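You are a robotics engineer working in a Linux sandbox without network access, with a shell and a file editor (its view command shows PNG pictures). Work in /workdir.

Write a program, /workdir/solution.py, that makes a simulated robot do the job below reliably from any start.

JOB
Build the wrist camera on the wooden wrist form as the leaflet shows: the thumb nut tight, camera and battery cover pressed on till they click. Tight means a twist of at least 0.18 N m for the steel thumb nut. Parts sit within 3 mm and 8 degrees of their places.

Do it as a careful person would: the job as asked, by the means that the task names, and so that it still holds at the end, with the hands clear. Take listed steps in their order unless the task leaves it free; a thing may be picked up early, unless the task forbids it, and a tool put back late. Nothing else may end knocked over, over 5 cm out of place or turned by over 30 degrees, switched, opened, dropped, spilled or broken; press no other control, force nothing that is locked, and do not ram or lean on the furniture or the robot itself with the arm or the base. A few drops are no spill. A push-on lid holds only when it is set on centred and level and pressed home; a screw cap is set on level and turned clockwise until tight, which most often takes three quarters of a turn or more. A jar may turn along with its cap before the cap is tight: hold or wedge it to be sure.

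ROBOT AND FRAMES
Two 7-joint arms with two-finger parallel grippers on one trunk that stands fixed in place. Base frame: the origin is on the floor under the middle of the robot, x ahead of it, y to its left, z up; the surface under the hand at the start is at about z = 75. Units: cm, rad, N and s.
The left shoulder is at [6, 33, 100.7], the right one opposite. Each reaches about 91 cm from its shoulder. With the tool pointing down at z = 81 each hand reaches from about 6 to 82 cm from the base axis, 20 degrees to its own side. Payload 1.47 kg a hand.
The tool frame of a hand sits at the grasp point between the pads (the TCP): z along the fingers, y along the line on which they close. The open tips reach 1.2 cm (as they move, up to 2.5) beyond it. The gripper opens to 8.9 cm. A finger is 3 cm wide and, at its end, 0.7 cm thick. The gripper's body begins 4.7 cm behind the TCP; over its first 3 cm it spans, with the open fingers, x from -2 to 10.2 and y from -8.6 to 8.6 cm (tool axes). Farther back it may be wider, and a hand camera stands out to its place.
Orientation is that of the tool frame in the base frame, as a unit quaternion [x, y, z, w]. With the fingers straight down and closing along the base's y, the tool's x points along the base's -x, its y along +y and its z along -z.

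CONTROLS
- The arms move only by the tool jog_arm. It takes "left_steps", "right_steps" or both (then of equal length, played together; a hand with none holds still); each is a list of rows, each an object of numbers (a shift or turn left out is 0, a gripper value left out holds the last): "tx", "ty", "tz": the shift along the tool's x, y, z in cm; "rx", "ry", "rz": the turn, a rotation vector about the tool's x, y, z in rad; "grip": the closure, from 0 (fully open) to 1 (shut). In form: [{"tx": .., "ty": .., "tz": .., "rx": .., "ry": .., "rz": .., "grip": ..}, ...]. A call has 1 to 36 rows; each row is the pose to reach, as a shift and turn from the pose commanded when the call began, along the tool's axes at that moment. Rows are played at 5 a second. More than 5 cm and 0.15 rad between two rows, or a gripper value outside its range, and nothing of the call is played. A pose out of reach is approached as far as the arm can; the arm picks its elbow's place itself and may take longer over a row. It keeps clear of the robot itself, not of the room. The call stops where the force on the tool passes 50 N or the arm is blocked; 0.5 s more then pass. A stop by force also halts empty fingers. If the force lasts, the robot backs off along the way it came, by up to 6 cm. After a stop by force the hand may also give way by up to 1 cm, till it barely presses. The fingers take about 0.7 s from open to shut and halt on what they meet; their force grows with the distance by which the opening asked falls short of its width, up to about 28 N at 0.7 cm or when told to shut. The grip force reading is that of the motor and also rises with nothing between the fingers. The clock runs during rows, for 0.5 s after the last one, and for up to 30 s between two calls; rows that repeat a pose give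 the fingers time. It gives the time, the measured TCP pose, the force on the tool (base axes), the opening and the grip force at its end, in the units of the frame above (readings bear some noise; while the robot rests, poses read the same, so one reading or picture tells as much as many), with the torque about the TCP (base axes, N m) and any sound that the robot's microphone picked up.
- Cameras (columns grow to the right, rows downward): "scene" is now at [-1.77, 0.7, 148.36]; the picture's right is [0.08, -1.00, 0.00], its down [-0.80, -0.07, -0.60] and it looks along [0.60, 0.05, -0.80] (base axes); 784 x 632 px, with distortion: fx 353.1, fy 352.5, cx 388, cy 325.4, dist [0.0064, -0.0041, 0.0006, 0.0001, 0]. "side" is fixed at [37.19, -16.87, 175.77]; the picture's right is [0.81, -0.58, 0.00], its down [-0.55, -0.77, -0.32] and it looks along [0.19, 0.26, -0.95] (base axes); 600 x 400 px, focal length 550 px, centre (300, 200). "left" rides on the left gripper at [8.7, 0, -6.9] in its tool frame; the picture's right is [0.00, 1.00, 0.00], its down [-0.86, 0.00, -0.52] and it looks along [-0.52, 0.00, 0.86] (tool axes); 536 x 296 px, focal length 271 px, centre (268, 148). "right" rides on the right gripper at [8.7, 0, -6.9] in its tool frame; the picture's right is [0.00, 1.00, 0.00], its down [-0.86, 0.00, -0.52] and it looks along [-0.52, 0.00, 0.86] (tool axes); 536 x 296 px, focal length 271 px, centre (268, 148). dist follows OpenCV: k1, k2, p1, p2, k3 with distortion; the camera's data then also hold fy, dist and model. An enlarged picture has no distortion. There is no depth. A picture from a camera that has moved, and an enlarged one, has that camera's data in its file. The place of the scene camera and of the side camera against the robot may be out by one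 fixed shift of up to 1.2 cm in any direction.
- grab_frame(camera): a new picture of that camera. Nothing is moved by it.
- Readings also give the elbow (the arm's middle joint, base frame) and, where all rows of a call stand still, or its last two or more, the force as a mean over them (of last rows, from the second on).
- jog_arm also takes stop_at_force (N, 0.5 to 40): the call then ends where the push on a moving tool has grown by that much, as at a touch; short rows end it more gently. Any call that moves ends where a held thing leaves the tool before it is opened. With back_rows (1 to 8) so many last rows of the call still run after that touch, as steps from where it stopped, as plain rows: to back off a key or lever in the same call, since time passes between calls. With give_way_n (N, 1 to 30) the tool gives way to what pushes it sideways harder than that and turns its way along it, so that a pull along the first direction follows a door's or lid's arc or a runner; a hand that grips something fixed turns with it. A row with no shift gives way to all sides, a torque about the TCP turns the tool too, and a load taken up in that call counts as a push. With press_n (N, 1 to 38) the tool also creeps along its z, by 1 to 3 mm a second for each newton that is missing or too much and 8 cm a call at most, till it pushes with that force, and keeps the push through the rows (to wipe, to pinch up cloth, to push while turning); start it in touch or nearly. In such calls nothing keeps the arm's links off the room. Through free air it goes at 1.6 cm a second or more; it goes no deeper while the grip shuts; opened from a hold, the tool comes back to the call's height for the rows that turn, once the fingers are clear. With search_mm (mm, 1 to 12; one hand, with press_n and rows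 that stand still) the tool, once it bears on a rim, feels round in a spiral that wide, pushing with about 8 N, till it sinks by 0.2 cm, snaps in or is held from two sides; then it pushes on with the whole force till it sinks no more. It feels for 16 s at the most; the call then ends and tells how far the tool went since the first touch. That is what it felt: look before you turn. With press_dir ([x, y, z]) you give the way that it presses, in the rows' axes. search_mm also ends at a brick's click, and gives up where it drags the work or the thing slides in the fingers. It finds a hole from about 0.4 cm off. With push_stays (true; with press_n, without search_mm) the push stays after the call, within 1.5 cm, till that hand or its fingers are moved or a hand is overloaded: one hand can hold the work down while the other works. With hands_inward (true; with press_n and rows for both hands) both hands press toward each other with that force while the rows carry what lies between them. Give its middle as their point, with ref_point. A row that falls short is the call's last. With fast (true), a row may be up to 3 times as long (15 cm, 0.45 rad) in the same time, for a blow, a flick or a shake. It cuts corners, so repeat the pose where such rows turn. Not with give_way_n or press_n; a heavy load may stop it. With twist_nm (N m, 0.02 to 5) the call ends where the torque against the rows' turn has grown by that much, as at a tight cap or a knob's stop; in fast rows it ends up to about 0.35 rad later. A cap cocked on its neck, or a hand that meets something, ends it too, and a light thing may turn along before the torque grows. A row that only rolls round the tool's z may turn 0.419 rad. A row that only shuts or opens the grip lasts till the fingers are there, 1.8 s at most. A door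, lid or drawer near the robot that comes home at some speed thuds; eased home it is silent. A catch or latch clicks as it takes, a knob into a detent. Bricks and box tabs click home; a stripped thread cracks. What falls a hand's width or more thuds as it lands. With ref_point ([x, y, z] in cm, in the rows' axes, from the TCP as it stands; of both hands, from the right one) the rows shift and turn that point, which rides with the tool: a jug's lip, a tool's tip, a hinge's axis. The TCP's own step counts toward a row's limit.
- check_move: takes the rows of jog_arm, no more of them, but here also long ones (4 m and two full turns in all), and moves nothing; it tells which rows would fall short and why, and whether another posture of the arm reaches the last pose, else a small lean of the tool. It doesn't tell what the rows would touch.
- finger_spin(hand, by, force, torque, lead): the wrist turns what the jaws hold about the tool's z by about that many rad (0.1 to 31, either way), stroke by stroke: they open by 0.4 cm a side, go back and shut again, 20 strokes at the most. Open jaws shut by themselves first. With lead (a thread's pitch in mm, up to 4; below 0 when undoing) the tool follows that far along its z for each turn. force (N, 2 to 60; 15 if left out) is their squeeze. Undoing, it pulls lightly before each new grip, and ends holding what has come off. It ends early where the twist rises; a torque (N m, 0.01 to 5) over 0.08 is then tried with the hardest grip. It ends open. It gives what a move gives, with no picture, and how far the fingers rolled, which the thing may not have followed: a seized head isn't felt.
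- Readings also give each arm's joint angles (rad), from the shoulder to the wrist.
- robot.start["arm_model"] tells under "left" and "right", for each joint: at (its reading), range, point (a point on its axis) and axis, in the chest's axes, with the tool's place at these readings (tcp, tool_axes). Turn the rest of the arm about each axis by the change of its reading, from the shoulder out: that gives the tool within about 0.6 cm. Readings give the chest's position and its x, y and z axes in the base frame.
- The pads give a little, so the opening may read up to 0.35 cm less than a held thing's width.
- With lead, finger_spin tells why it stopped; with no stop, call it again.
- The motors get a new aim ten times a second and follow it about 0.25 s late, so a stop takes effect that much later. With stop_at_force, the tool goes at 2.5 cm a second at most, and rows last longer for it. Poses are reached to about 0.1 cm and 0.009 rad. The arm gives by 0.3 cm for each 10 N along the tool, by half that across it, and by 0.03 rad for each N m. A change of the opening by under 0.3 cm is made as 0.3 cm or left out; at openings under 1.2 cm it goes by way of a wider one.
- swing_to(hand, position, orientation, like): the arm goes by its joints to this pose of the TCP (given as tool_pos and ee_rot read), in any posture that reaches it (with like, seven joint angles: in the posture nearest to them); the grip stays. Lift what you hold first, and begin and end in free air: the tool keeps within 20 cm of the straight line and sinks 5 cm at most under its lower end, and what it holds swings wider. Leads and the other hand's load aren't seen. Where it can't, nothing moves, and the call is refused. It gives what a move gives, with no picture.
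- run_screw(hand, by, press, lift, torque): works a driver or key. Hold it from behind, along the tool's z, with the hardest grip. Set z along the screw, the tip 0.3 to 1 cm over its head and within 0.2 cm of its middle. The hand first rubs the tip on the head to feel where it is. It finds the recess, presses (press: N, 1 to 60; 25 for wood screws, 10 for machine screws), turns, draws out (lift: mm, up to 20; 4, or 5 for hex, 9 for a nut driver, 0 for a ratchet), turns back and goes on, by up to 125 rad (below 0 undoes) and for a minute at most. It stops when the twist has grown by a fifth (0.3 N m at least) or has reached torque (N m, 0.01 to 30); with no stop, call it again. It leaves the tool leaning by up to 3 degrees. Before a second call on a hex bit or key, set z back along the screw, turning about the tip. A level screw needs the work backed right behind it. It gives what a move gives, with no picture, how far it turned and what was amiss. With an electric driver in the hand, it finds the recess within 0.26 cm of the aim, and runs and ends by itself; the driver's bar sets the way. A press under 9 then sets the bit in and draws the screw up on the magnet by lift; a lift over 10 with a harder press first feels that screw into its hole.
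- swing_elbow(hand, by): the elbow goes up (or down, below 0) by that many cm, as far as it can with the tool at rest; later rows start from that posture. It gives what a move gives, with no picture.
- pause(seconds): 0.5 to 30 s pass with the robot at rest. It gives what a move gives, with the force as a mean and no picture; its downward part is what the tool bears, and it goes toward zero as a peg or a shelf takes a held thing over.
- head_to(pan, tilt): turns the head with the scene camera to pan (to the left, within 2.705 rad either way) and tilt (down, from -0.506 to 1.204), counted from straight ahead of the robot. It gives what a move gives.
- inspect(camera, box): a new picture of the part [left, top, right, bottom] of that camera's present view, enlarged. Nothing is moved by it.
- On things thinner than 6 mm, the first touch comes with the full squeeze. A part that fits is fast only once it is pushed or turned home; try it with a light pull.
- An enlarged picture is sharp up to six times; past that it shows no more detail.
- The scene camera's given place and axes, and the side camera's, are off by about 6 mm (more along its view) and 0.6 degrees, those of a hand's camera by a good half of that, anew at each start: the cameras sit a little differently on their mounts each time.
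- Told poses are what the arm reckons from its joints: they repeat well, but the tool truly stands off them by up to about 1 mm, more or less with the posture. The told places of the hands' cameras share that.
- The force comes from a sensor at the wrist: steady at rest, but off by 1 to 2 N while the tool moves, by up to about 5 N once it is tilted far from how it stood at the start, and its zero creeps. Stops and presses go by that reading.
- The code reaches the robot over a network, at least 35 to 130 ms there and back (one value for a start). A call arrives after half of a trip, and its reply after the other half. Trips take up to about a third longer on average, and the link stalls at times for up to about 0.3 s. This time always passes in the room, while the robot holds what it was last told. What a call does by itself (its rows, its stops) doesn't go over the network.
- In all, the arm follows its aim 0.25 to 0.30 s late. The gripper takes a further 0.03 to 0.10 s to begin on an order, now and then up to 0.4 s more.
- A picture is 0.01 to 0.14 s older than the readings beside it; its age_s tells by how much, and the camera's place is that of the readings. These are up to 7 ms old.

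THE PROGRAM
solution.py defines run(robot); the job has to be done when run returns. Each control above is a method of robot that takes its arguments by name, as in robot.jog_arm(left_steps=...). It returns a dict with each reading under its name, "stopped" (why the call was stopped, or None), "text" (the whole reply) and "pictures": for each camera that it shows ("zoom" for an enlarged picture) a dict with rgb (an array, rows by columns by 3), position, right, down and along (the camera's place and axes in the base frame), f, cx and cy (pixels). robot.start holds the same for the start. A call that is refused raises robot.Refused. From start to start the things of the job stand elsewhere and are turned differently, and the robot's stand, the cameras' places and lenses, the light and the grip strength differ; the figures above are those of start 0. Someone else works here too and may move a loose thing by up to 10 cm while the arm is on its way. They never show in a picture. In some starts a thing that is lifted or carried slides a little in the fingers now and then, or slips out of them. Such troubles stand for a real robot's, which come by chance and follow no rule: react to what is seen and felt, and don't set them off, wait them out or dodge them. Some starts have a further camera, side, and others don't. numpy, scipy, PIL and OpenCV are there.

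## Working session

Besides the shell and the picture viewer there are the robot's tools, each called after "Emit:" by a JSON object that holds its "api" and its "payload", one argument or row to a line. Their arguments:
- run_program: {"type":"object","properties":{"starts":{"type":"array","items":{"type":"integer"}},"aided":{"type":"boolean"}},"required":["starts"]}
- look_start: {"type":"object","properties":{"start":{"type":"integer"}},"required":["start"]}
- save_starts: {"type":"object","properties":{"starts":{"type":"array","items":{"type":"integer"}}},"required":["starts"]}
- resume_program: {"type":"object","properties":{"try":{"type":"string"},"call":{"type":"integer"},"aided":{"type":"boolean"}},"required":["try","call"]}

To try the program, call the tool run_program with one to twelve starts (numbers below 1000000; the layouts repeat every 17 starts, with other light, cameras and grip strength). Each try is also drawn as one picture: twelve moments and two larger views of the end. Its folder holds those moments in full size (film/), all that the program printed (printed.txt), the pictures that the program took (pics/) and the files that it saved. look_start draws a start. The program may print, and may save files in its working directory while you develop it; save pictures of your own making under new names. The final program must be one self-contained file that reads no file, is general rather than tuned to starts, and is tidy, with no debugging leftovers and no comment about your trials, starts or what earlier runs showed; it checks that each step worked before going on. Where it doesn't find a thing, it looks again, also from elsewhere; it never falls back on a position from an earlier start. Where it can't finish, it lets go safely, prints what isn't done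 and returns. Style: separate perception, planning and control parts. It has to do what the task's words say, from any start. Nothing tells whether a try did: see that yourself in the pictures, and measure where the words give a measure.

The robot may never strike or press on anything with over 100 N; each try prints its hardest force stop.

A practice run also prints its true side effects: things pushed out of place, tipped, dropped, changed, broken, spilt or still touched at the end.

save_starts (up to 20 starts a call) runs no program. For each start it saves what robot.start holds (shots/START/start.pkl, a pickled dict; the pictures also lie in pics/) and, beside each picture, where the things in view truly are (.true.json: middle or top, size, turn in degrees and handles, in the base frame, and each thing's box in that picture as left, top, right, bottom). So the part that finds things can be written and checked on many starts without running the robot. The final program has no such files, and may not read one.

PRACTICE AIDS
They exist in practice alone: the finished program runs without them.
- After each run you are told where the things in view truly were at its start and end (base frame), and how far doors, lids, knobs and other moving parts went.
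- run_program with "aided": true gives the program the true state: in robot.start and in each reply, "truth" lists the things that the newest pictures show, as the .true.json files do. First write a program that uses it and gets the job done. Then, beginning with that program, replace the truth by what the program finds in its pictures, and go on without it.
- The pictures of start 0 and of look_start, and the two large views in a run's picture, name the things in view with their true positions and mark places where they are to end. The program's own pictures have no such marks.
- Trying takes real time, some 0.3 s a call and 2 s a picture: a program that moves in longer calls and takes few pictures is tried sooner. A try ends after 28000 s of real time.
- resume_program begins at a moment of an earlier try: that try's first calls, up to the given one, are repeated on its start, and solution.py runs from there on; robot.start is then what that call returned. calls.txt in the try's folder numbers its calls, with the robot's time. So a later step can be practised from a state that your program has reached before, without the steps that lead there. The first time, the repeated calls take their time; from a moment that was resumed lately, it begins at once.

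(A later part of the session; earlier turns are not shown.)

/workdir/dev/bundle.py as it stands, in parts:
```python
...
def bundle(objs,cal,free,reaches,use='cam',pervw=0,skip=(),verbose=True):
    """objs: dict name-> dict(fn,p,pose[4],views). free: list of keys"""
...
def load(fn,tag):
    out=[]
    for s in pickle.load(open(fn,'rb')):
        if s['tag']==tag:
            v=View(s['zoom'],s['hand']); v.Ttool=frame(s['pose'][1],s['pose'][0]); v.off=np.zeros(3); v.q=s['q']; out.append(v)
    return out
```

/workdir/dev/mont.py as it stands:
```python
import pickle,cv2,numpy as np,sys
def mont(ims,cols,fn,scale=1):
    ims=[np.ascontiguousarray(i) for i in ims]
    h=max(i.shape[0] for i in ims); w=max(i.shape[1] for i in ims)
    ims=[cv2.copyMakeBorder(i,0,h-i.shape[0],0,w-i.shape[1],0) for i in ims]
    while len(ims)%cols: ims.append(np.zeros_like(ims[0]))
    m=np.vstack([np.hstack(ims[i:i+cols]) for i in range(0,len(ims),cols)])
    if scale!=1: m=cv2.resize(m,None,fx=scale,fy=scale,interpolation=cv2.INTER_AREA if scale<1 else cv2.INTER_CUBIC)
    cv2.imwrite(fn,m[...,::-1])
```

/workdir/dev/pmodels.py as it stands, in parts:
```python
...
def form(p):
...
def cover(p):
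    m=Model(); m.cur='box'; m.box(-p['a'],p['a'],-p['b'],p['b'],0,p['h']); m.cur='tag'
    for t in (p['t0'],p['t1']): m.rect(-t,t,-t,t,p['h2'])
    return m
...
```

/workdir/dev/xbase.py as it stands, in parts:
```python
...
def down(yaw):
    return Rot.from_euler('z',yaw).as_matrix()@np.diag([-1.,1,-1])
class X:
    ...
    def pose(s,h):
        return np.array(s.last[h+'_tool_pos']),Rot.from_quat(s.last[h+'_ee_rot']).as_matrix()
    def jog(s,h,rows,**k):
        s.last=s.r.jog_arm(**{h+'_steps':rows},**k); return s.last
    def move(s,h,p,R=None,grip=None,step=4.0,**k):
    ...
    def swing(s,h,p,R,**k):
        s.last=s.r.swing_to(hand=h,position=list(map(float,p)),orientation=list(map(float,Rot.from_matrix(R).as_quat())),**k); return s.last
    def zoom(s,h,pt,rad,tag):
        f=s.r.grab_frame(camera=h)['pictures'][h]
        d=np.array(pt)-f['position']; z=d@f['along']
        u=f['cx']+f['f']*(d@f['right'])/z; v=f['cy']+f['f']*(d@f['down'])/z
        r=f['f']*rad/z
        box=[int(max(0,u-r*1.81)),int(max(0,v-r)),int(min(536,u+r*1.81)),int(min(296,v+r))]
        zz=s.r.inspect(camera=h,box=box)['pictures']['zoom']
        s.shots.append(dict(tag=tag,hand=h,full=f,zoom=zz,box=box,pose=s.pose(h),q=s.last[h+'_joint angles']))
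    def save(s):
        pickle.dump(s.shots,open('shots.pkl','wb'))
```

View /workdir/pics/m1.png

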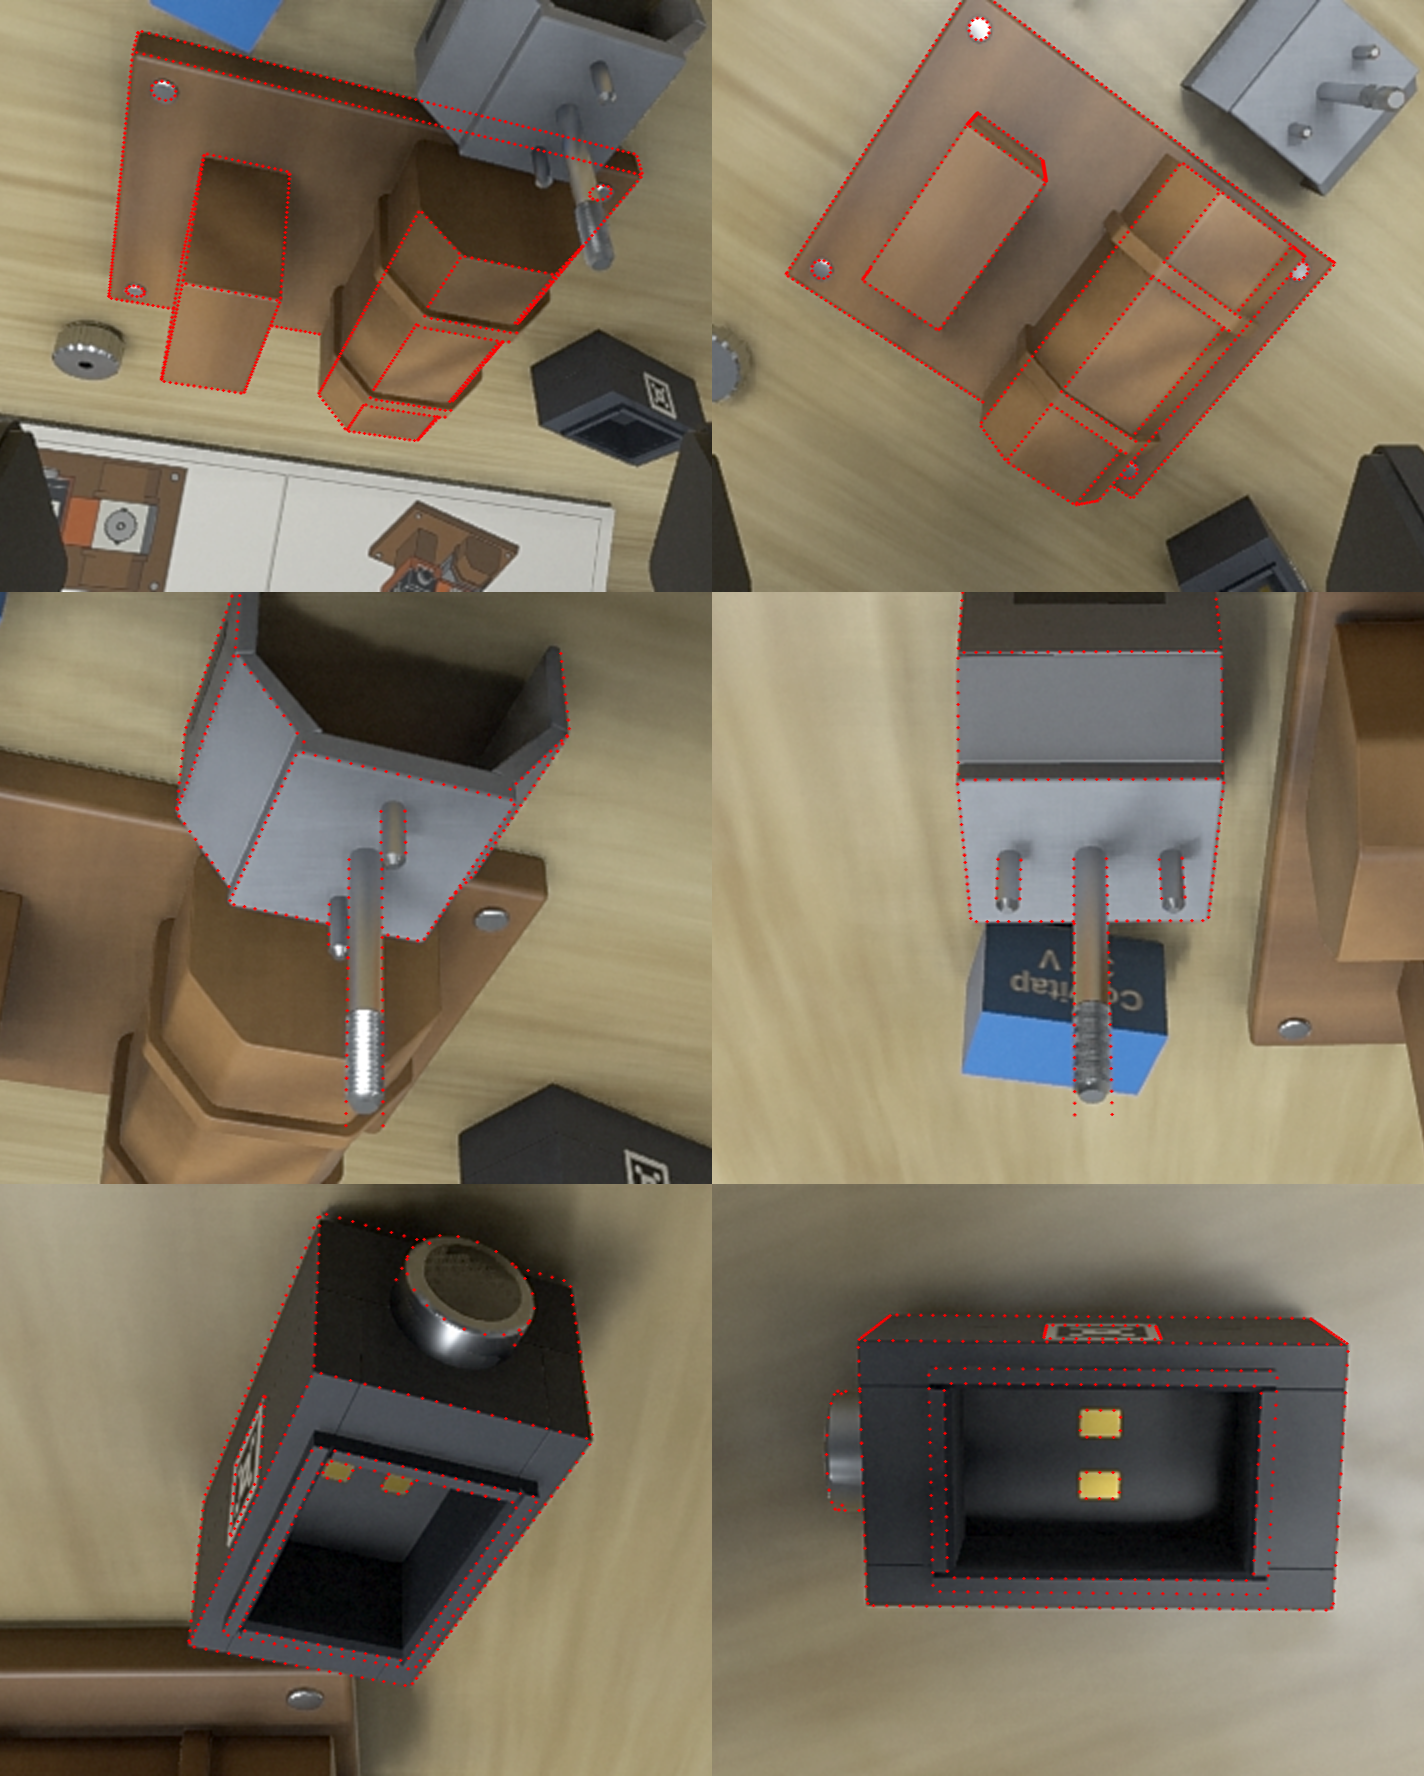

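```bash
cd /workdir/dev
cat > e4.py <<'E'
def run(robot):
    np.set_printoptions(precision=3,suppress=True,linewidth=160)
    x=X(robot); h='left'
    M=np.array([[0,-0.8551,-0.5184],[1,0,0],[0,-0.5184,0.8551]]); u,_,v=np.linalg.svd(M); M=u@v
    def cam():
        f=robot.grab_frame(camera=h)['pictures'][h]
        R=np.c_[f['right'],f['down'],f['along']]@M.T
        return f['position']-R@[8.65,0,-6.87],R
    x.swing(h,[42,25,92],down(1.0))
    pc,Rc=np.array([42,25,92.]),down(1.0)
    def rep(t):
        p,R=x.pose(h); p2,R2=cam()
        print(t,'read-cmd',p-pc,Rot.from_matrix(R@Rc.T).as_rotvec()*1000//1,'cam-cmd',p2-pc,np.round(Rot.from_matrix(R2@Rc.T).as_rotvec()*1000,1))
    rep('swing')
    for d in ([0,0,0,0,0,0],[0,0,0,0,0,0],[.03,0,0,0,0,0],[.03,0,0,0,0,0],[.03,0,0,0,0,0],[-.03,0,0,0,0,0],[-.03,0,0,0,0,0],[0,.1,0,0,0,0],[0,-.1,0,0,0,0],[0,0,1,0,0,0],[0,0,1,0,0,0],[0,0,-1,0,0,0],[0,0,0,0,0,.01],[0,0,0,0,0,.01],[0,0,0,0,0,-.01],[4,0,0,0,0,0],[0,0,0,0,0,0],[-4,0,0,0,0,0],[0,4,0,0,0,0],[0,-4,0,0,0,0],[0,0,0,0,0,.14],[0,0,0,0,0,-.14]):
        x.jog(h,[dict(zip(['tx','ty','tz','rx','ry','rz'],d))])
        pc=pc+Rc@d[:3]; Rc=Rc@Rot.from_rotvec(d[3:]).as_matrix()
        rep(d)
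    for g in (0,0.2,0.33,0.5,0.7,0.85,0.93,1.0):
        x.move(h,[42,25,79],down(1.0),grip=g); x.jog(h,[dict(grip=g)]*3)
        r=x.jog(h,[dict(tz=0.15*i) for i in range(1,25)],stop_at_force=3)
        print(g,r['left_width'],r['left_finger_force'],r['stopped'],cam()[0],r['left_tool_pos'],r['left_force'])
    print(r['text'])
    x.move(h,[42,5,92],down(0),grip=0)
    from scipy.spatial.transform import Rotation
    for g in (0,0.5):
      x.jog(h,[dict(grip=g)]*3)
      for tag,p,R in (('side',[42,-14,93],down(1.57)@Rot.from_euler('y',-1.0).as_matrix()),):
        x.swing('right',p,R); x.zoom('right',[42,5,95],12,tag)
      x.zoom('left',[42,5,92],8,'own')
    x.move(h,[42,5,92],down(1.57),grip=0)
    for g in (0,0.5,0.93):
      x.jog(h,[dict(grip=g)]*3); x.zoom('right',[42,5,95],12,tag)
    x.save()
E
cat xbase.py e4.py > ../solution.py
```

```text
(no output)
```

Emit:
{"api": "run_program", "payload": {
  "starts": [0],
  "aided": true
}}

```text
start 0: the program ran to its end; ended at 95 s after 101 calls; force stops 0; side effects: none; picture: runs/007_start0/film.png
truly, at the start (base frame, cm): wrist cuff middle [48.8, 1.7, 79.4], turned -91.0 degrees; camera bracket middle [43.7, 13.6, 75.8], turned 172.0 degrees; marker block middle [53.5, 31.6, 76.6], turned 98.0 degrees; camera battery middle [48.0, -6.7, 76.3], turned -105.0 degrees; steel thumb nut middle [69.3, -9.6, 75.7], turned -105.0 degrees; camera body middle [65.1, 14.2, 76.7], turned 159.0 degrees; battery cover middle [65.5, -28.0, 75.8], turned 135.0 degrees; charging box lid middle [62.5, -39.5, 76.7], turned 0.0 degrees
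truly, at the end (base frame, cm): wrist cuff middle [48.8, 1.7, 79.4], turned -91.0 degrees; camera bracket middle [43.7, 13.6, 75.8], turned 172.0 degrees; marker block middle [53.5, 31.6, 76.6], turned 98.0 degrees; camera battery middle [48.0, -6.7, 76.3], turned -105.0 degrees; steel thumb nut middle [69.3, -9.6, 75.7], turned -105.0 degrees; camera body middle [65.1, 14.2, 76.7], turned 159.0 degrees; battery cover middle [65.5, -28.0, 75.8], turned 135.0 degrees; charging box lid middle [62.5, -39.5, 76.7], turned 0.0 degrees
anded pose now lies on the row's line, as far along as the tool got [41.989 24.889 76.829] [41.95, 25.01, 76.83] [0.1, -0.2, 0.3]
0.33 6.0 0.1 stopped in row 15 (left hand): the force on the tool changed by as much as was asked; the commanded pose now lies on the row's line, as far along as the tool got [42.083 24.898 77.1  ] [42.03, 25.01, 77.1] [0.0, 0.3, 0.6]
0.5 4.39 0.0 stopped in row 13 (left hand): the force on the tool changed by as much as was asked; the commanded pose now lies on the row's line, as far along as the tool got [41.978 24.878 77.369] [41.96, 25.0, 77.37] [-0.3, 0.3, 0.0]
0.7 2.69 0.1 stopped in row 12 (left hand): the force on the tool changed by as much as was asked; the commanded pose now lies on the row's line, as far along as the tool got [42.025 24.856 77.507] [42.01, 24.95, 77.52] [-0.1, 0.1, 0.2]
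0.85 1.27 0.1 stopped in row 12 (left hand): the force on the tool changed by as much as was asked; the commanded pose now lies on the row's line, as far along as the tool got [42.063 24.952 77.499] [42.03, 25.03, 77.51] [-0.4, 0.1, 0.7]
0.93 0.6 0.1 stopped in row 12 (left hand): the force on the tool changed by as much as was asked; the commanded pose now lies on the row's line, as far along as the tool got [42.013 24.933 77.47 ] [41.95, 25.02, 77.49] [-0.2, 0.1, 0.3]
1.0 0.0 16.7 stopped in row 12 (left hand): the force on the tool changed by as much as was asked; the commanded pose now lies on the row's line, as far along as the tool got [42.031 24.904 77.418] [42.0, 25.01, 77.45] [-0.4, 0.3, 0.6]
t: 74.5
left_tool_pos: [42.0, 25.01, 77.45]
left_ee_rot: [-0.479, 0.878, 0.0, -0.001]
left_force: [-0.4, 0.3, 0.6]
left_ft_torque: [-0.02, -0.04, 0.01]
left_width: 0.0
left_finger_force: 16.7
left_joint angles: [0.016, 0.073, 0.197, 2.618, -0.03, 0.452, -1.904]
left_elbow: [13.28, 31.91, 129.5]
right_tool_pos: [42.28, -18.73, 108.14]
right_ee_rot: [-0.001, 1.0, 0.002, 0.0]
right_force: [-0.1, 0.0, 0.3]
right_ft_torque: [-0.01, -0.03, 0.0]
right_width: 8.88
right_finger_force: 0.0
right_joint angles: [1.433, -0.496, -0.82, 2.005, -0.353, 1.491, -2.436]
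right_elbow: [8.31, -44.21, 128.2]
left joints allow a turn about the tool's z of: [1.222, -4.887]
chest position: [0.02, 0.02, 100.71]
chest axes: [[1.0, 0.0, 0.0], [0.0, 1.0, 0.0], [0.0, 0.0, 1.0]]
head pan, tilt: [0.084, 0.929]
stopped in row 12 (left hand): the force on the tool changed by as much as was asked; the commanded pose now lies on the row's line, as far along as the tool got
```

```bash
cd /workdir/dev; head -33 ../runs/007_start0/printed.txt; python3 - <<'E'
from mont import *
S=pickle.load(open('../runs/007_start0/shots.pkl','rb'))
mont([(255*(s['full']['rgb']/255.)**.6).astype(np.uint8) for s in S if s['hand']=='right']+[S[3]['full']['rgb']],3,'../pics/m1.png')
E
```

```text
swing read-cmd [-0.02  0.02 -0.01] [ 3.  1. -3.] cam-cmd [ 0.024 -0.065 -0.017] [ 2.9  1.6 -2.9]
[0, 0, 0, 0, 0, 0] read-cmd [-0.01  0.01  0.02] [ 3.  1. -3.] cam-cmd [ 0.032 -0.077  0.006] [ 2.8  1.1 -3.4]
[0, 0, 0, 0, 0, 0] read-cmd [-0.01  0.01  0.01] [ 3.  1. -3.] cam-cmd [ 0.031 -0.077  0.005] [ 2.8  1.2 -3.4]
[0.03, 0, 0, 0, 0, 0] read-cmd [0.006 0.035 0.02 ] [ 3.  1. -3.] cam-cmd [ 0.048 -0.052  0.005] [ 2.8  1.1 -3.4]
[0.03, 0, 0, 0, 0, 0] read-cmd [ 0.032 -0.04  -0.01 ] [ 3.  1. -6.] cam-cmd [ 0.068 -0.131 -0.026] [ 2.8  1.4 -4.2]
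[0.03, 0, 0, 0, 0, 0] read-cmd [ 0.049  0.006 -0.02 ] [ 3.  1. -3.] cam-cmd [ 0.081 -0.095 -0.027] [ 2.8  1.4 -3.9]
[-0.03, 0, 0, 0, 0, 0] read-cmd [ 0.032 -0.02  -0.02 ] [ 3.  1. -3.] cam-cmd [ 0.065 -0.12  -0.027] [ 2.8  1.4 -3.9]
[-0.03, 0, 0, 0, 0, 0] read-cmd [ 0.016 -0.045 -0.02 ] [ 3.  1. -3.] cam-cmd [ 0.049 -0.145 -0.027] [ 2.8  1.4 -3.9]
[0, 0.1, 0, 0, 0, 0] read-cmd [-0.03  -0.009  0.02 ] [ 3.  1. -3.] cam-cmd [ 0.022 -0.14  -0.008] [ 2.5  1.1 -3.7]
[0, -0.1, 0, 0, 0, 0] read-cmd [0.016 0.045 0.   ] [ 3.  1. -3.] cam-cmd [ 0.065 -0.046  0.01 ] [ 2.6  1.8 -3.7]
[0, 0, 1, 0, 0, 0] read-cmd [-0.034 -0.005  0.03 ] [ 3.  1. -6.] cam-cmd [ 0.008 -0.086  0.002] [ 2.7  1.6 -4.1]
[0, 0, 1, 0, 0, 0] read-cmd [ 0.006  0.025 -0.05 ] [ 5.  2. -3.] cam-cmd [ 0.03  -0.075 -0.063] [ 2.5  2.3 -3.5]
[0, 0, -1, 0, 0, 0] read-cmd [-0.064  0.045  0.   ] [ 1.  0. -3.] cam-cmd [-0.019 -0.057  0.003] [ 2.3  0.8 -3.6]
[0, 0, 0, 0, 0, 0.01] read-cmd [-0.054  0.045 -0.02 ] [3. 1. 7.] cam-cmd [-0.012 -0.056 -0.018] [2.4 1.3 6.4]
[0, 0, 0, 0, 0, 0.01] read-cmd [-0.024  0.045 -0.02 ] [3. 1. 2.] cam-cmd [ 0.029 -0.061 -0.008] [2.7 1.3 2.2]
[0, 0, 0, 0, 0, -0.01] read-cmd [-0.024  0.045 -0.02 ] [ 3.  1. -1.] cam-cmd [ 0.005 -0.069  0.013] [2.8 1.4 1.1]
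[4, 0, 0, 0, 0, 0] read-cmd [-0.079 -0.001 -0.01 ] [ 7. -1.  1.] cam-cmd [ 0.008 -0.119 -0.014] [3.9 0.6 0.7]
[0, 0, 0, 0, 0, 0] read-cmd [-0.029  0.019  0.   ] [3. 1. 1.] cam-cmd [ 0.039 -0.095 -0.017] [2.8 1.5 1. ]
[-4, 0, 0, 0, 0, 0] read-cmd [-0.014  0.045  0.02 ] [ 2.  3. -1.] cam-cmd [ 0.011 -0.057 -0.007] [1.9 2.2 0.8]
[0, 4, 0, 0, 0, 0] read-cmd [-0.04 -0.02  0.05] [ 3. -3.  1.] cam-cmd [ 0.052 -0.115 -0.066] [2.2 0.4 1.6]
[0, -4, 0, 0, 0, 0] read-cmd [ 0.026 -0.035  0.06 ] [4. 4. 1.] cam-cmd [ 0.064 -0.137  0.005] [3.4 1.9 0.8]
[0, 0, 0, 0, 0, 0.14] read-cmd [ 0.046 -0.025 -0.07 ] [3. 1. 1.] cam-cmd [ 0.064 -0.115 -0.056] [3.3 1.2 3.5]
[0, 0, 0, 0, 0, -0.14] read-cmd [ 0.016  0.005 -0.06 ] [ 4.  4. -1.] cam-cmd [ 0.061 -0.088 -0.052] [ 3.1  2.9 -1.3]
0 8.88 0.1 stopped in row 21 (left hand): the force on the tool changed by as much as was asked; the commanded pose now lies on the row's line, as far along as the tool got [42.119 24.832 76.249] [42.09, 24.92, 76.24] [0.0, 0.1, 0.3]
0.2 7.08 0.1 stopped in row 16 (left hand): the force on the tool changed by as much as was asked; the commanded pose now lies on the row's line, as far along as the tool got [41.989 24.889 76.829] [41.95, 25.01, 76.83] [0.1, -0.2, 0.3]
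0.33 6.0 0.1 stopped in row 15 (left hand): the force on the tool changed by as much as was asked; the commanded pose now lies on the row's line, as far along as the tool got [42.083 24.898 77.1  ] [42.03, 25.01, 77.1] [0.0, 0.3, 0.6]
0.5 4.39 0.0 stopped in row 13 (left hand): the force on the tool changed by as much as was asked; the commanded pose now lies on the row's line, as far along as the tool got [41.978 24.878 77.369] [41.96, 25.0, 77.37] [-0.3, 0.3, 0.0]
0.7 2.69 0.1 stopped in row 12 (left hand): the force on the tool changed by as much as was asked; the commanded pose now lies on the row's line, as far along as the tool got [42.025 24.856 77.507] [42.01, 24.95, 77.52] [-0.1, 0.1, 0.2]
0.85 1.27 0.1 stopped in row 12 (left hand): the force on the tool changed by as much as was asked; the commanded pose now lies on the row's line, as far along as the tool got [42.063 24.952 77.499] [42.03, 25.03, 77.51] [-0.4, 0.1, 0.7]
0.93 0.6 0.1 stopped in row 12 (left hand): the force on the tool changed by as much as was asked; the commanded pose now lies on the row's line, as far along as the tool got [42.013 24.933 77.47 ] [41.95, 25.02, 77.49] [-0.2, 0.1, 0.3]
1.0 0.0 16.7 stopped in row 12 (left hand): the force on the tool changed by as much as was asked; the commanded pose now lies on the row's line, as far along as the tool got [42.031 24.904 77.418] [42.0, 25.01, 77.45] [-0.4, 0.3, 0.6]
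t: 74.5
left_tool_pos: [42.0, 25.01, 77.45]
```

View /workdir/pics/m1.png

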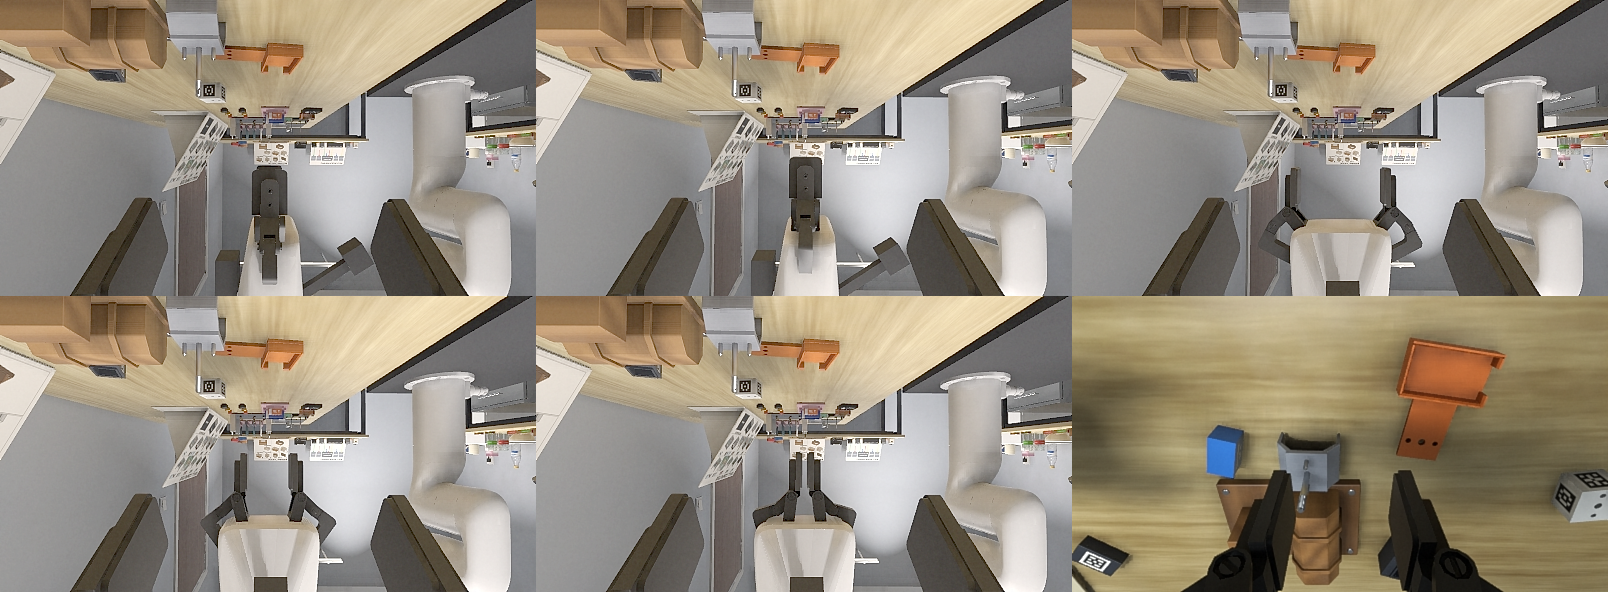

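```bash
cd /workdir/dev
mkdir -p src; cat > src/10_geometry.py <<'E'
"""Build the wrist camera on the wooden wrist form.

Parts of this file: geometry, shapes of the things, perception, planning, control, the job.
Lengths are in cm and angles in rad; a pose is a 4x4 matrix in the base frame unless named otherwise.
"""
from dataclasses import dataclass
from itertools import product

import cv2
import numpy as np
from scipy.spatial import ConvexHull
from scipy.spatial.transform import Rotation

# ======================================================================================
# Geometry
# ======================================================================================

TABLE = 75.0
HANDS = ("left", "right")
UP = np.array([0.0, 0.0, 1.0])


def frame(rotation=None, position=(0, 0, 0)):
    pose = np.eye(4)
    if rotation is not None:
        pose[:3, :3] = rotation
    pose[:3, 3] = position
    return pose


def shift(x=0.0, y=0.0, z=0.0):
    return frame(None, (x, y, z))


def twist(vector):
    """The pose with this shift and rotation vector."""
    return frame(Rotation.from_rotvec(vector[3:]).as_matrix(), vector[:3])


def untwist(pose):
    return np.r_[pose[:3, 3], Rotation.from_matrix(pose[:3, :3]).as_rotvec()]


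def upright(x, y, z, yaw):
    return twist([x, y, z, 0, 0, yaw])


def downward(x, y, z, yaw):
    """A tool pose with the fingers straight down; at yaw 0 its camera looks away from the robot."""
    return upright(x, y, z, yaw) @ frame(np.diag([-1.0, 1.0, -1.0]))


def inverse(pose):
    return frame(pose[:3, :3].T, -pose[:3, :3].T @ pose[:3, 3])


def carry(pose, points):
    return np.asarray(points, float) @ pose[:3, :3].T + pose[:3, 3]


def turned_about(pose, point, rotation_vector):
    """The pose, turned about an axis of the base frame through the point."""
    return shift(*point) @ twist(np.r_[0, 0, 0, rotation_vector]) @ shift(*-np.asarray(point)) @ pose


def heading(pose):
    return np.arctan2(pose[1, 0], pose[0, 0])


def tool_heading(pose):
    return np.arctan2(-pose[0, 1], pose[1, 1])


def tilt(pose):
    return np.arccos(min(1.0, abs(pose[2, 2])))


def wrap(angle, period=2 * np.pi):
    return (angle + period / 2) % period - period / 2


def unit(vectors):
    return vectors / np.maximum(np.linalg.norm(vectors, axis=-1, keepdims=True), 1e-12)


def nearest_rotation(matrix):
    u, _, vt = np.linalg.svd(matrix)
    return u @ vt


E
cat > kin.py <<'E'
class Kinematics:
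    """One arm's joints, from the robot's own arm model."""

    def __init__(self, start, hand):
        model = start["arm_model"][hand]
        chest = frame(nearest_rotation(np.array(start["chest axes"]).T), start["chest position"])
        self.at = np.array(model["at"])
        self.limits = np.array(model["range"])
        self.points = carry(chest, model["point"])
        self.axes = unit(np.array(model["axis"]) @ chest[:3, :3].T)
        self.tool = chest @ frame(nearest_rotation(np.array(model["tool_axes"]).T), model["tcp"])
        self.shoulder = self.points[0]
        self.sense = np.sign(self.axes[0, 2])

    def forward(self, joints):
        """The tool's pose and the Jacobian of its shift and turn."""
        pose, points, axes = np.eye(4), [], []
        turns = Rotation.from_rotvec(self.axes * (joints - self.at)[:, None]).as_matrix()
        for point, axis, turn in zip(self.points, self.axes, turns):
            points.append(carry(pose, point))
            axes.append(pose[:3, :3] @ axis)
            pose = pose @ frame(turn, point - turn @ point)
        pose = pose @ self.tool
        return pose, np.c_[np.cross(axes, pose[:3, 3] - points), axes].T

    def posture(self, pose):
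        """Joint angles with the elbow up that reach the pose, or None."""
        away = pose[:3, 3] - self.shoulder
        bearing = np.arctan2(away[1], away[0])
        roll = wrap(np.pi + self.sense * (bearing - tool_heading(pose)))
        joints = np.array([self.sense * bearing, 0.4, 0.0, 1.6, 0.0, 1.1, roll])
        free = [0, 1, 3, 4, 5, 6]
        scale = np.array([1, 1, 1, 30, 30, 30])
        for _ in range(30):
            reached, jacobian = self.forward(joints)
            turn = Rotation.from_matrix(pose[:3, :3] @ reached[:3, :3].T).as_rotvec()
            error = np.r_[pose[:3, 3] - reached[:3, 3], turn] * scale
            if np.linalg.norm(error) < 0.02:
                joints[6] = wrap(joints[6])
                return joints
            rows = jacobian[:, free] * scale[:, None]
            step = np.linalg.solve(rows.T @ rows + 0.3 * np.eye(6), rows.T @ error)
            joints[free] += step * min(1.0, 0.5 / np.abs(step).max())
        return None
E
cat > t1.py <<'E'
exec(open('src/10_geometry.py').read()); exec(open('kin.py').read())
import pickle,time
np.set_printoptions(precision=2,suppress=True,linewidth=160)
for s in (0,3):
  st=pickle.load(open(f'../shots/{s}/start.pkl','rb'))
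  for h in HANDS:
    k=Kinematics(st,h); sg=1 if h=='left' else -1
    for p in ((33,15,108,0),(58,15,103,0),(42,25,78,1.0),(58,0,88,3.14),(70,5,78,0),(73,5,78,0),(74,8,78,0),(70,5,90,0),(30,33,78,1),(25,25,78,1)):
        t=time.time(); q=k.posture(downward(p[0],p[1]*sg,p[2],p[3])); print(s,h,p,round(np.hypot(p[0]-6,p[1]-33),1),q,round(time.time()-t,4))
E
python3 t1.py | head -30
```

```text
0 left (33, 15, 108, 0) 32.4 [ 0.59 -0.52  0.    2.2   0.    1.46 -2.55] 0.0015
0 left (58, 15, 103, 0) 55.0 [ 0.33  0.25  0.    1.55  0.    1.34 -2.81] 0.0006
0 left (42, 25, 78, 1.0) 36.9 [ 0.22  0.05  0.    2.62  0.    0.47 -1.92] 0.0008
0 left (58, 0, 88, 3.14) 61.6 [0.57 0.57 0.   1.5  0.   1.06 0.56] 0.0005
0 left (70, 5, 78, 0) 69.9 [ 0.41  1.05  0.    0.97  0.    1.12 -2.73] 0.0008
0 left (73, 5, 78, 0) 72.6 None 0.0058
0 left (74, 8, 78, 0) 72.4 [ 0.35  1.34  0.    0.45  0.    1.36 -2.79] 0.0011
0 left (70, 5, 90, 0) 69.9 [ 0.41  0.97  0.    0.77  0.    1.4  -2.73] 0.0008
0 left (30, 33, 78, 1) 24.0 [ 0.   -0.37  0.    3.05  0.    0.46 -2.14] 0.0008
0 left (25, 25, 78, 1) 20.6 [ 0.4  -0.55  0.    3.17  0.    0.53 -1.74] 0.0009
0 right (33, 15, 108, 0) 32.4 [ 0.59 -0.52  0.    2.2  -0.    1.46 -2.55] 0.0008
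0 right (58, 15, 103, 0) 55.0 [ 0.33  0.25  0.    1.55 -0.    1.34 -2.81] 0.0005
0 right (42, 25, 78, 1.0) 36.9 [ 0.22  0.05  0.    2.62 -0.    0.47  2.36] 0.0008
0 right (58, 0, 88, 3.14) 61.6 [ 0.57  0.57  0.    1.51 -0.    1.06  0.57] 0.0005
0 right (70, 5, 78, 0) 69.9 [ 0.41  1.05  0.    0.97  0.    1.12 -2.73] 0.0008
0 right (73, 5, 78, 0) 72.6 None 0.0045
0 right (74, 8, 78, 0) 72.4 [ 0.35  1.32  0.    0.47  0.    1.35 -2.79] 0.0011
0 right (70, 5, 90, 0) 69.9 [ 0.41  0.97  0.    0.77 -0.    1.4  -2.73] 0.0008
0 right (30, 33, 78, 1) 24.0 [-0.   -0.37  0.    3.05 -0.    0.46  2.14] 0.0008
0 right (25, 25, 78, 1) 20.6 [ 0.4  -0.55  0.    3.17 -0.    0.53  2.54] 0.0009
3 left (33, 15, 108, 0) 32.4 [ 0.59 -0.52  0.    2.2  -0.    1.46 -2.55] 0.0012
3 left (58, 15, 103, 0) 55.0 [ 0.33  0.25  0.    1.55 -0.    1.34 -2.81] 0.0005
3 left (42, 25, 78, 1.0) 36.9 [ 0.22  0.05  0.    2.62  0.    0.47 -1.92] 0.0008
3 left (58, 0, 88, 3.14) 61.6 [0.57 0.57 0.   1.5  0.   1.07 0.56] 0.0005
3 left (70, 5, 78, 0) 69.9 [ 0.41  1.05  0.    0.97  0.    1.12 -2.73] 0.0008
3 left (73, 5, 78, 0) 72.6 None 0.0045
3 left (74, 8, 78, 0) 72.4 [ 0.35  1.35  0.    0.43  0.    1.36 -2.79] 0.0011
3 left (70, 5, 90, 0) 69.9 [ 0.41  0.98  0.    0.76 -0.    1.4  -2.73] 0.0008
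3 left (30, 33, 78, 1) 24.0 [ 0.   -0.37  0.    3.05  0.    0.46 -2.14] 0.0008
3 left (25, 25, 78, 1) 20.6 [ 0.4  -0.55  0.    3.17  0.    0.53 -1.74] 0.0009
```

```bash
cd /workdir/dev && cat > e5.py <<'E'
def run(robot):
    x=X(robot); out=[]; truth={}
    K={h:Kinematics(robot.start,h) for h in HANDS}
    for px,pz in ((33,108),(58,105)):
        for h,sg in (('left',1),('right',-1)):
            T=downward(px,17*sg,pz,0.0)
            r=x.swing(h,T[:3,3],T[:3,:3],like=[float(v) for v in K[h].posture(T)])
        for h in HANDS:
            r=robot.grab_frame(camera=h)
            for t in r['truth']: truth[t['name']]=t
            tiles=[robot.inspect(camera=h,box=[int(i*536/3),int(j*296/3),int((i+1)*536/3),int((j+1)*296/3)])['pictures']['zoom'] for j in range(3) for i in range(3)]
            out.append(dict(hand=h,full=r['pictures'][h],tiles=tiles))
    pickle.dump((out,truth),open('survey.pkl','wb'))
E
cat src/10_geometry.py kin.py xbase.py e5.py > ../solution.py
```

```text
(no output)
```

Emit:
{"api": "run_program", "payload": {
  "starts": [17,18,19,20,21,22,23,24,25],
  "aided": true
}}

```text
start 17: the program ran to its end; ended at 10 s after 44 calls; force stops 0; side effects: none; picture: runs/008_start17/film.png
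truly, at the start (base frame, cm): wrist cuff middle [48.8, 1.7, 79.4], turned -91.0 degrees; camera bracket middle [43.7, 13.6, 75.8], turned 172.0 degrees; marker block middle [53.5, 31.6, 76.6], turned 98.0 degrees; camera battery middle [48.0, -6.7, 76.3], turned -105.0 degrees; steel thumb nut middle [69.3, -9.6, 75.7], turned -105.0 degrees; camera body middle [65.1, 14.2, 76.7], turned 159.0 degrees; battery cover middle [65.5, -28.0, 75.8], turned 135.0 degrees; charging box lid middle [62.5, -39.5, 76.7], turned 0.0 degrees
truly, at the end (base frame, cm): wrist cuff middle [48.8, 1.7, 79.4], turned -91.0 degrees; camera bracket middle [43.7, 13.6, 75.8], turned 172.0 degrees; marker block middle [53.5, 31.6, 76.6], turned 98.0 degrees; camera battery middle [48.0, -6.7, 76.3], turned -105.0 degrees; steel thumb nut middle [69.3, -9.6, 75.7], turned -105.0 degrees; camera body middle [65.1, 14.2, 76.7], turned 159.0 degrees; battery cover middle [65.5, -28.0, 75.8], turned 135.0 degrees; charging box lid middle [62.5, -39.5, 76.7], turned 0.0 degrees; leaflet middle [88.0, 1.3, 88.3], turned -92.0 degrees

start 18: the program ran to its end; ended at 10 s after 44 calls; force stops 0; side effects: none; picture: runs/008_start18/film.png
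truly, at the start (base frame, cm): wrist cuff middle [40.0, 14.6, 79.4], turned -58.0 degrees; camera bracket middle [67.2, 31.0, 75.8], turned -96.0 degrees; marker block middle [50.3, 29.0, 76.6], turned -104.0 degrees; camera battery middle [65.0, 9.5, 76.3], turned 51.0 degrees; steel thumb nut middle [61.4, -15.4, 75.7], turned 74.0 degrees; camera body middle [39.9, -18.2, 76.7], turned -122.0 degrees; battery cover middle [50.8, -11.9, 75.8], turned -140.0 degrees; charging box lid middle [62.5, -39.5, 76.7], turned 0.0 degrees
truly, at the end (base frame, cm): wrist cuff middle [40.0, 14.6, 79.4], turned -58.0 degrees; camera bracket middle [67.2, 31.0, 75.8], turned -96.0 degrees; marker block middle [50.3, 29.0, 76.6], turned -104.0 degrees; camera battery middle [65.0, 9.5, 76.3], turned 51.0 degrees; steel thumb nut middle [61.4, -15.4, 75.7], turned 74.0 degrees; camera body middle [39.9, -18.2, 76.7], turned -122.0 degrees; battery cover middle [50.8, -11.9, 75.8], turned -140.0 degrees; leaflet middle [85.2, -4.2, 88.3], turned -96.0 degrees; charging box lid middle [62.5, -39.5, 76.7], turned 0.0 degrees

start 19: the program ran to its end; ended at 15 s after 44 calls; force stops 0; side effects: none; picture: runs/008_start19/film.png
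truly, at the start (base frame, cm): wrist cuff middle [69.2, 22.0, 79.4], turned -29.0 degrees; camera bracket middle [74.5, 7.0, 75.8], turned -81.0 degrees; marker block middle [70.2, 37.4, 76.6], turned -148.0 degrees; camera battery middle [48.3, 19.7, 76.3], turned -65.0 degrees; steel thumb nut middle [51.3, -11.0, 75.7], turned -169.0 degrees; camera body middle [61.4, -8.4, 76.7], turned -118.0 degrees; battery cover middle [63.9, -23.9, 75.8], turned -44.0 degrees; cooler fan middle [33.5, 65.0, 75.6], turned -100.0 degrees; memory stick middle [45.0, 65.9, 77.4], turned -90.0 degrees; drive card middle [45.0, 62.3, 77.1], turned 0.0 degrees; heat sink middle [33.5, 75.0, 76.0], turned -84.0 degrees; card holder middle [45.0, 68.5, 76.0], turned -90.0 degrees; black thumb nut middle [55.0, 63.5, 75.7], turned 90.0 degrees; black thumb nut middle [60.5, 63.5, 75.7], turned 90.0 degrees; main board middle [36.5, 90.0, 77.5], turned -90.0 degrees; charging box lid middle [67.5, -34.5, 76.7], turned 0.0 degrees
truly, at the end (base frame, cm): wrist cuff middle [69.2, 22.0, 79.4], turned -29.0 degrees; camera bracket middle [74.5, 7.0, 75.8], turned -81.0 degrees; marker block middle [70.2, 37.4, 76.6], turned -148.0 degrees; camera battery middle [48.3, 19.7, 76.3], turned -65.0 degrees; steel thumb nut middle [51.3, -11.0, 75.7], turned -169.0 degrees; camera body middle [61.4, -8.4, 76.7], turned -118.0 degrees; battery cover middle [63.9, -23.9, 75.8], turned -44.0 degrees; charging box lid middle [67.5, -34.5, 76.7], turned 0.0 degrees; leaflet middle [92.3, -3.7, 88.3], turned -93.0 degrees

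start 20: the program ran to its end; ended at 10 s after 44 calls; force stops 0; side effects: none; picture: runs/008_start20/film.png
truly, at the start (base frame, cm): wrist cuff middle [71.9, 6.1, 79.4], turned -178.0 degrees; camera bracket middle [77.5, 22.8, 75.8], turned 39.0 degrees; marker block middle [65.2, 21.5, 76.6], turned -171.0 degrees; camera battery middle [51.3, -14.7, 76.3], turned 160.0 degrees; steel thumb nut middle [55.3, -4.0, 75.7], turned -117.0 degrees; camera body middle [75.9, -11.7, 76.7], turned -108.0 degrees; battery cover middle [70.7, -24.6, 75.8], turned -146.0 degrees
truly, at the end (base frame, cm): wrist cuff middle [71.9, 6.1, 79.4], turned -178.0 degrees; camera bracket middle [77.5, 22.8, 75.8], turned 39.0 degrees; marker block middle [65.2, 21.5, 76.6], turned -171.0 degrees; camera battery middle [51.3, -14.7, 76.3], turned 160.0 degrees; steel thumb nut middle [55.3, -4.0, 75.7], turned -117.0 degrees; camera body middle [75.9, -11.7, 76.7], turned -108.0 degrees; battery cover middle [70.7, -24.6, 75.8], turned -146.0 degrees; leaflet middle [91.8, -8.9, 88.3], turned -91.0 degrees; charging box lid middle [67.5, -44.5, 76.7], turned 0.0 degrees

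start 21: the program ran to its end; ended at 10 s after 44 calls; force stops 0; side effects: none; picture: runs/008_start21/film.png
truly, at the start (base frame, cm): wrist cuff middle [51.1, -0.5, 79.4], turned -153.0 degrees; camera bracket middle [68.8, 13.7, 75.8], turned -91.0 degrees; marker block middle [59.1, 11.7, 76.6], turned -50.0 degrees; camera battery middle [44.1, -28.7, 76.3], turned -122.0 degrees; steel thumb nut middle [66.0, -32.1, 75.7], turned -49.0 degrees; camera body middle [63.0, 1.2, 76.7], turned 138.0 degrees; battery cover middle [43.9, -15.4, 75.8], turned -81.0 degrees; drive card middle [45.0, 47.3, 77.1], turned 0.0 degrees
truly, at the end (base frame, cm): wrist cuff middle [51.1, -0.5, 79.4], turned -153.0 degrees; camera bracket middle [68.8, 13.7, 75.8], turned -91.0 degrees; marker block middle [59.1, 11.7, 76.6], turned -50.0 degrees; camera battery middle [44.1, -28.7, 76.3], turned -122.0 degrees; steel thumb nut middle [66.0, -32.1, 75.7], turned -49.0 degrees; camera body middle [63.0, 1.2, 76.7], turned 138.0 degrees; battery cover middle [43.9, -15.4, 75.8], turned -81.0 degrees; leaflet middle [92.2, -12.0, 88.3], turned -94.0 degrees; drive card middle [45.0, 47.3, 77.1], turned 0.0 degrees; black thumb nut middle [60.5, 48.5, 75.7], turned 90.0 degrees; black thumb nut middle [55.0, 48.5, 75.7], turned 90.0 degrees; charging box lid middle [67.5, -49.5, 76.7], turned 0.0 degrees

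start 22: the program ran to its end; ended at 8 s after 44 calls; force stops 0; side effects: none; picture: runs/008_start22/film.png
truly, at the start (base frame, cm): wrist cuff middle [59.2, 27.1, 79.4], turned -73.0 degrees; camera bracket middle [49.1, 14.8, 75.8], turned -137.0 degrees; marker block middle [74.3, 35.1, 76.6], turned 129.0 degrees; camera battery middle [61.5, 19.0, 76.3], turned 100.0 degrees; steel thumb nut middle [47.6, 2.6, 75.7], turned 28.0 degrees; camera body middle [49.7, -22.5, 76.7], turned 168.0 degrees; battery cover middle [59.5, -22.8, 75.8], turned 14.0 degrees; drive card middle [45.0, 62.3, 77.1], turned 0.0 degrees; charging box lid middle [67.5, -34.5, 76.7], turned 0.0 degrees; leaflet middle [85.0, -2.3, 88.3], turned -106.0 degrees; memory stick middle [45.0, 65.9, 77.4], turned -90.0 degrees; black thumb nut middle [55.0, 63.5, 75.7], turned 90.0 degrees
truly, at the end (base frame, cm): wrist cuff middle [59.2, 27.1, 79.4], turned -73.0 degrees; camera bracket middle [49.1, 14.8, 75.8], turned -137.0 degrees; marker block middle [74.3, 35.1, 76.6], turned 129.0 degrees; camera battery middle [61.5, 19.0, 76.3], turned 100.0 degrees; steel thumb nut middle [47.6, 2.6, 75.7], turned 28.0 degrees; camera body middle [49.7, -22.5, 76.7], turned 168.0 degrees; battery cover middle [59.5, -22.8, 75.8], turned 14.0 degrees; charging box lid middle [67.5, -34.5, 76.7], turned 0.0 degrees; leaflet middle [85.0, -2.3, 88.3], turned -106.0 degrees

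start 23: the program ran to its end; ended at 11 s after 44 calls; force stops 0; side effects: none; picture: runs/008_start23/film.png
truly, at the start (base frame, cm): wrist cuff middle [71.5, -20.9, 79.4], turned 141.0 degrees; camera bracket middle [43.0, 4.7, 75.8], turned -129.0 degrees; marker block middle [49.2, 15.8, 76.6], turned -179.0 degrees; camera battery middle [52.1, -28.7, 76.3], turned -92.0 degrees; steel thumb nut middle [71.9, -31.6, 75.7], turned 101.0 degrees; camera body middle [48.1, -8.5, 76.7], turned 83.0 degrees; battery cover middle [56.8, -17.4, 75.8], turned -58.0 degrees; charging box lid middle [62.5, -44.5, 76.7], turned 0.0 degrees
truly, at the end (base frame, cm): wrist cuff middle [71.5, -20.9, 79.4], turned 141.0 degrees; camera bracket middle [43.0, 4.7, 75.8], turned -129.0 degrees; marker block middle [49.2, 15.8, 76.6], turned -179.0 degrees; camera battery middle [52.1, -28.7, 76.3], turned -92.0 degrees; steel thumb nut middle [71.9, -31.6, 75.7], turned 101.0 degrees; camera body middle [48.1, -8.5, 76.7], turned 83.0 degrees; battery cover middle [56.8, -17.4, 75.8], turned -58.0 degrees; leaflet middle [88.0, -9.4, 88.3], turned -91.0 degrees; charging box lid middle [62.5, -44.5, 76.7], turned 0.0 degrees

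start 24: the program ran to its end; ended at 9 s after 44 calls; force stops 0; side effects: none; picture: runs/008_start24/film.png
truly, at the start (base frame, cm): wrist cuff middle [52.0, -1.2, 79.4], turned -90.0 degrees; camera bracket middle [55.4, 13.1, 75.8], turned 160.0 degrees; marker block middle [66.1, 21.4, 76.6], turned 177.0 degrees; camera battery middle [59.4, -16.8, 76.3], turned -141.0 degrees; steel thumb nut middle [57.9, -1.2, 75.7], turned -30.0 degrees; camera body middle [75.5, 13.2, 76.7], turned -1.0 degrees; battery cover middle [58.7, -24.4, 75.8], turned 122.0 degrees
truly, at the end (base frame, cm): wrist cuff middle [52.0, -1.2, 79.4], turned -90.0 degrees; camera bracket middle [55.4, 13.1, 75.8], turned 160.0 degrees; marker block middle [66.1, 21.4, 76.6], turned 177.0 degrees; camera battery middle [59.4, -16.8, 76.3], turned -141.0 degrees; steel thumb nut middle [57.9, -1.2, 75.7], turned -30.0 degrees; camera body middle [75.5, 13.2, 76.7], turned -1.0 degrees; battery cover middle [58.7, -24.4, 75.8], turned 122.0 degrees; charging box lid middle [72.5, -39.5, 76.7], turned 0.0 degrees; leaflet middle [91.9, -5.4, 88.3], turned -98.0 degrees

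start 25: the program ran to its end; ended at 11 s after 44 calls; force stops 0; side effects: none; picture: runs/008_start25/film.png
truly, at the start (base frame, cm): wrist cuff middle [52.3, 10.2, 79.4], turned -97.0 degrees; camera bracket middle [66.0, 31.8, 75.8], turned -129.0 degrees; marker block middle [52.2, 37.6, 76.6], turned 101.0 degrees; camera battery middle [58.2, -8.9, 76.3], turned 37.0 degrees; steel thumb nut middle [65.8, 19.7, 75.7], turned -48.0 degrees; camera body middle [73.5, -1.6, 76.7], turned 80.0 degrees; battery cover middle [66.1, -19.6, 75.8], turned 3.0 degrees
truly, at the end (base frame, cm): wrist cuff middle [52.3, 10.2, 79.4], turned -97.0 degrees; camera bracket middle [66.0, 31.8, 75.8], turned -129.0 degrees; marker block middle [52.2, 37.6, 76.6], turned 101.0 degrees; camera battery middle [58.2, -8.9, 76.3], turned 37.0 degrees; steel thumb nut middle [65.8, 19.7, 75.7], turned -48.0 degrees; camera body middle [73.5, -1.6, 76.7], turned 80.0 degrees; battery cover middle [66.1, -19.6, 75.8], turned 3.0 degrees; charging box lid middle [67.5, -29.5, 76.7], turned 0.0 degrees; leaflet middle [90.8, 10.7, 88.3], turned -90.0 degrees; charging box middle [62.0, -52.0, 79.1], turned -90.0 degrees
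```

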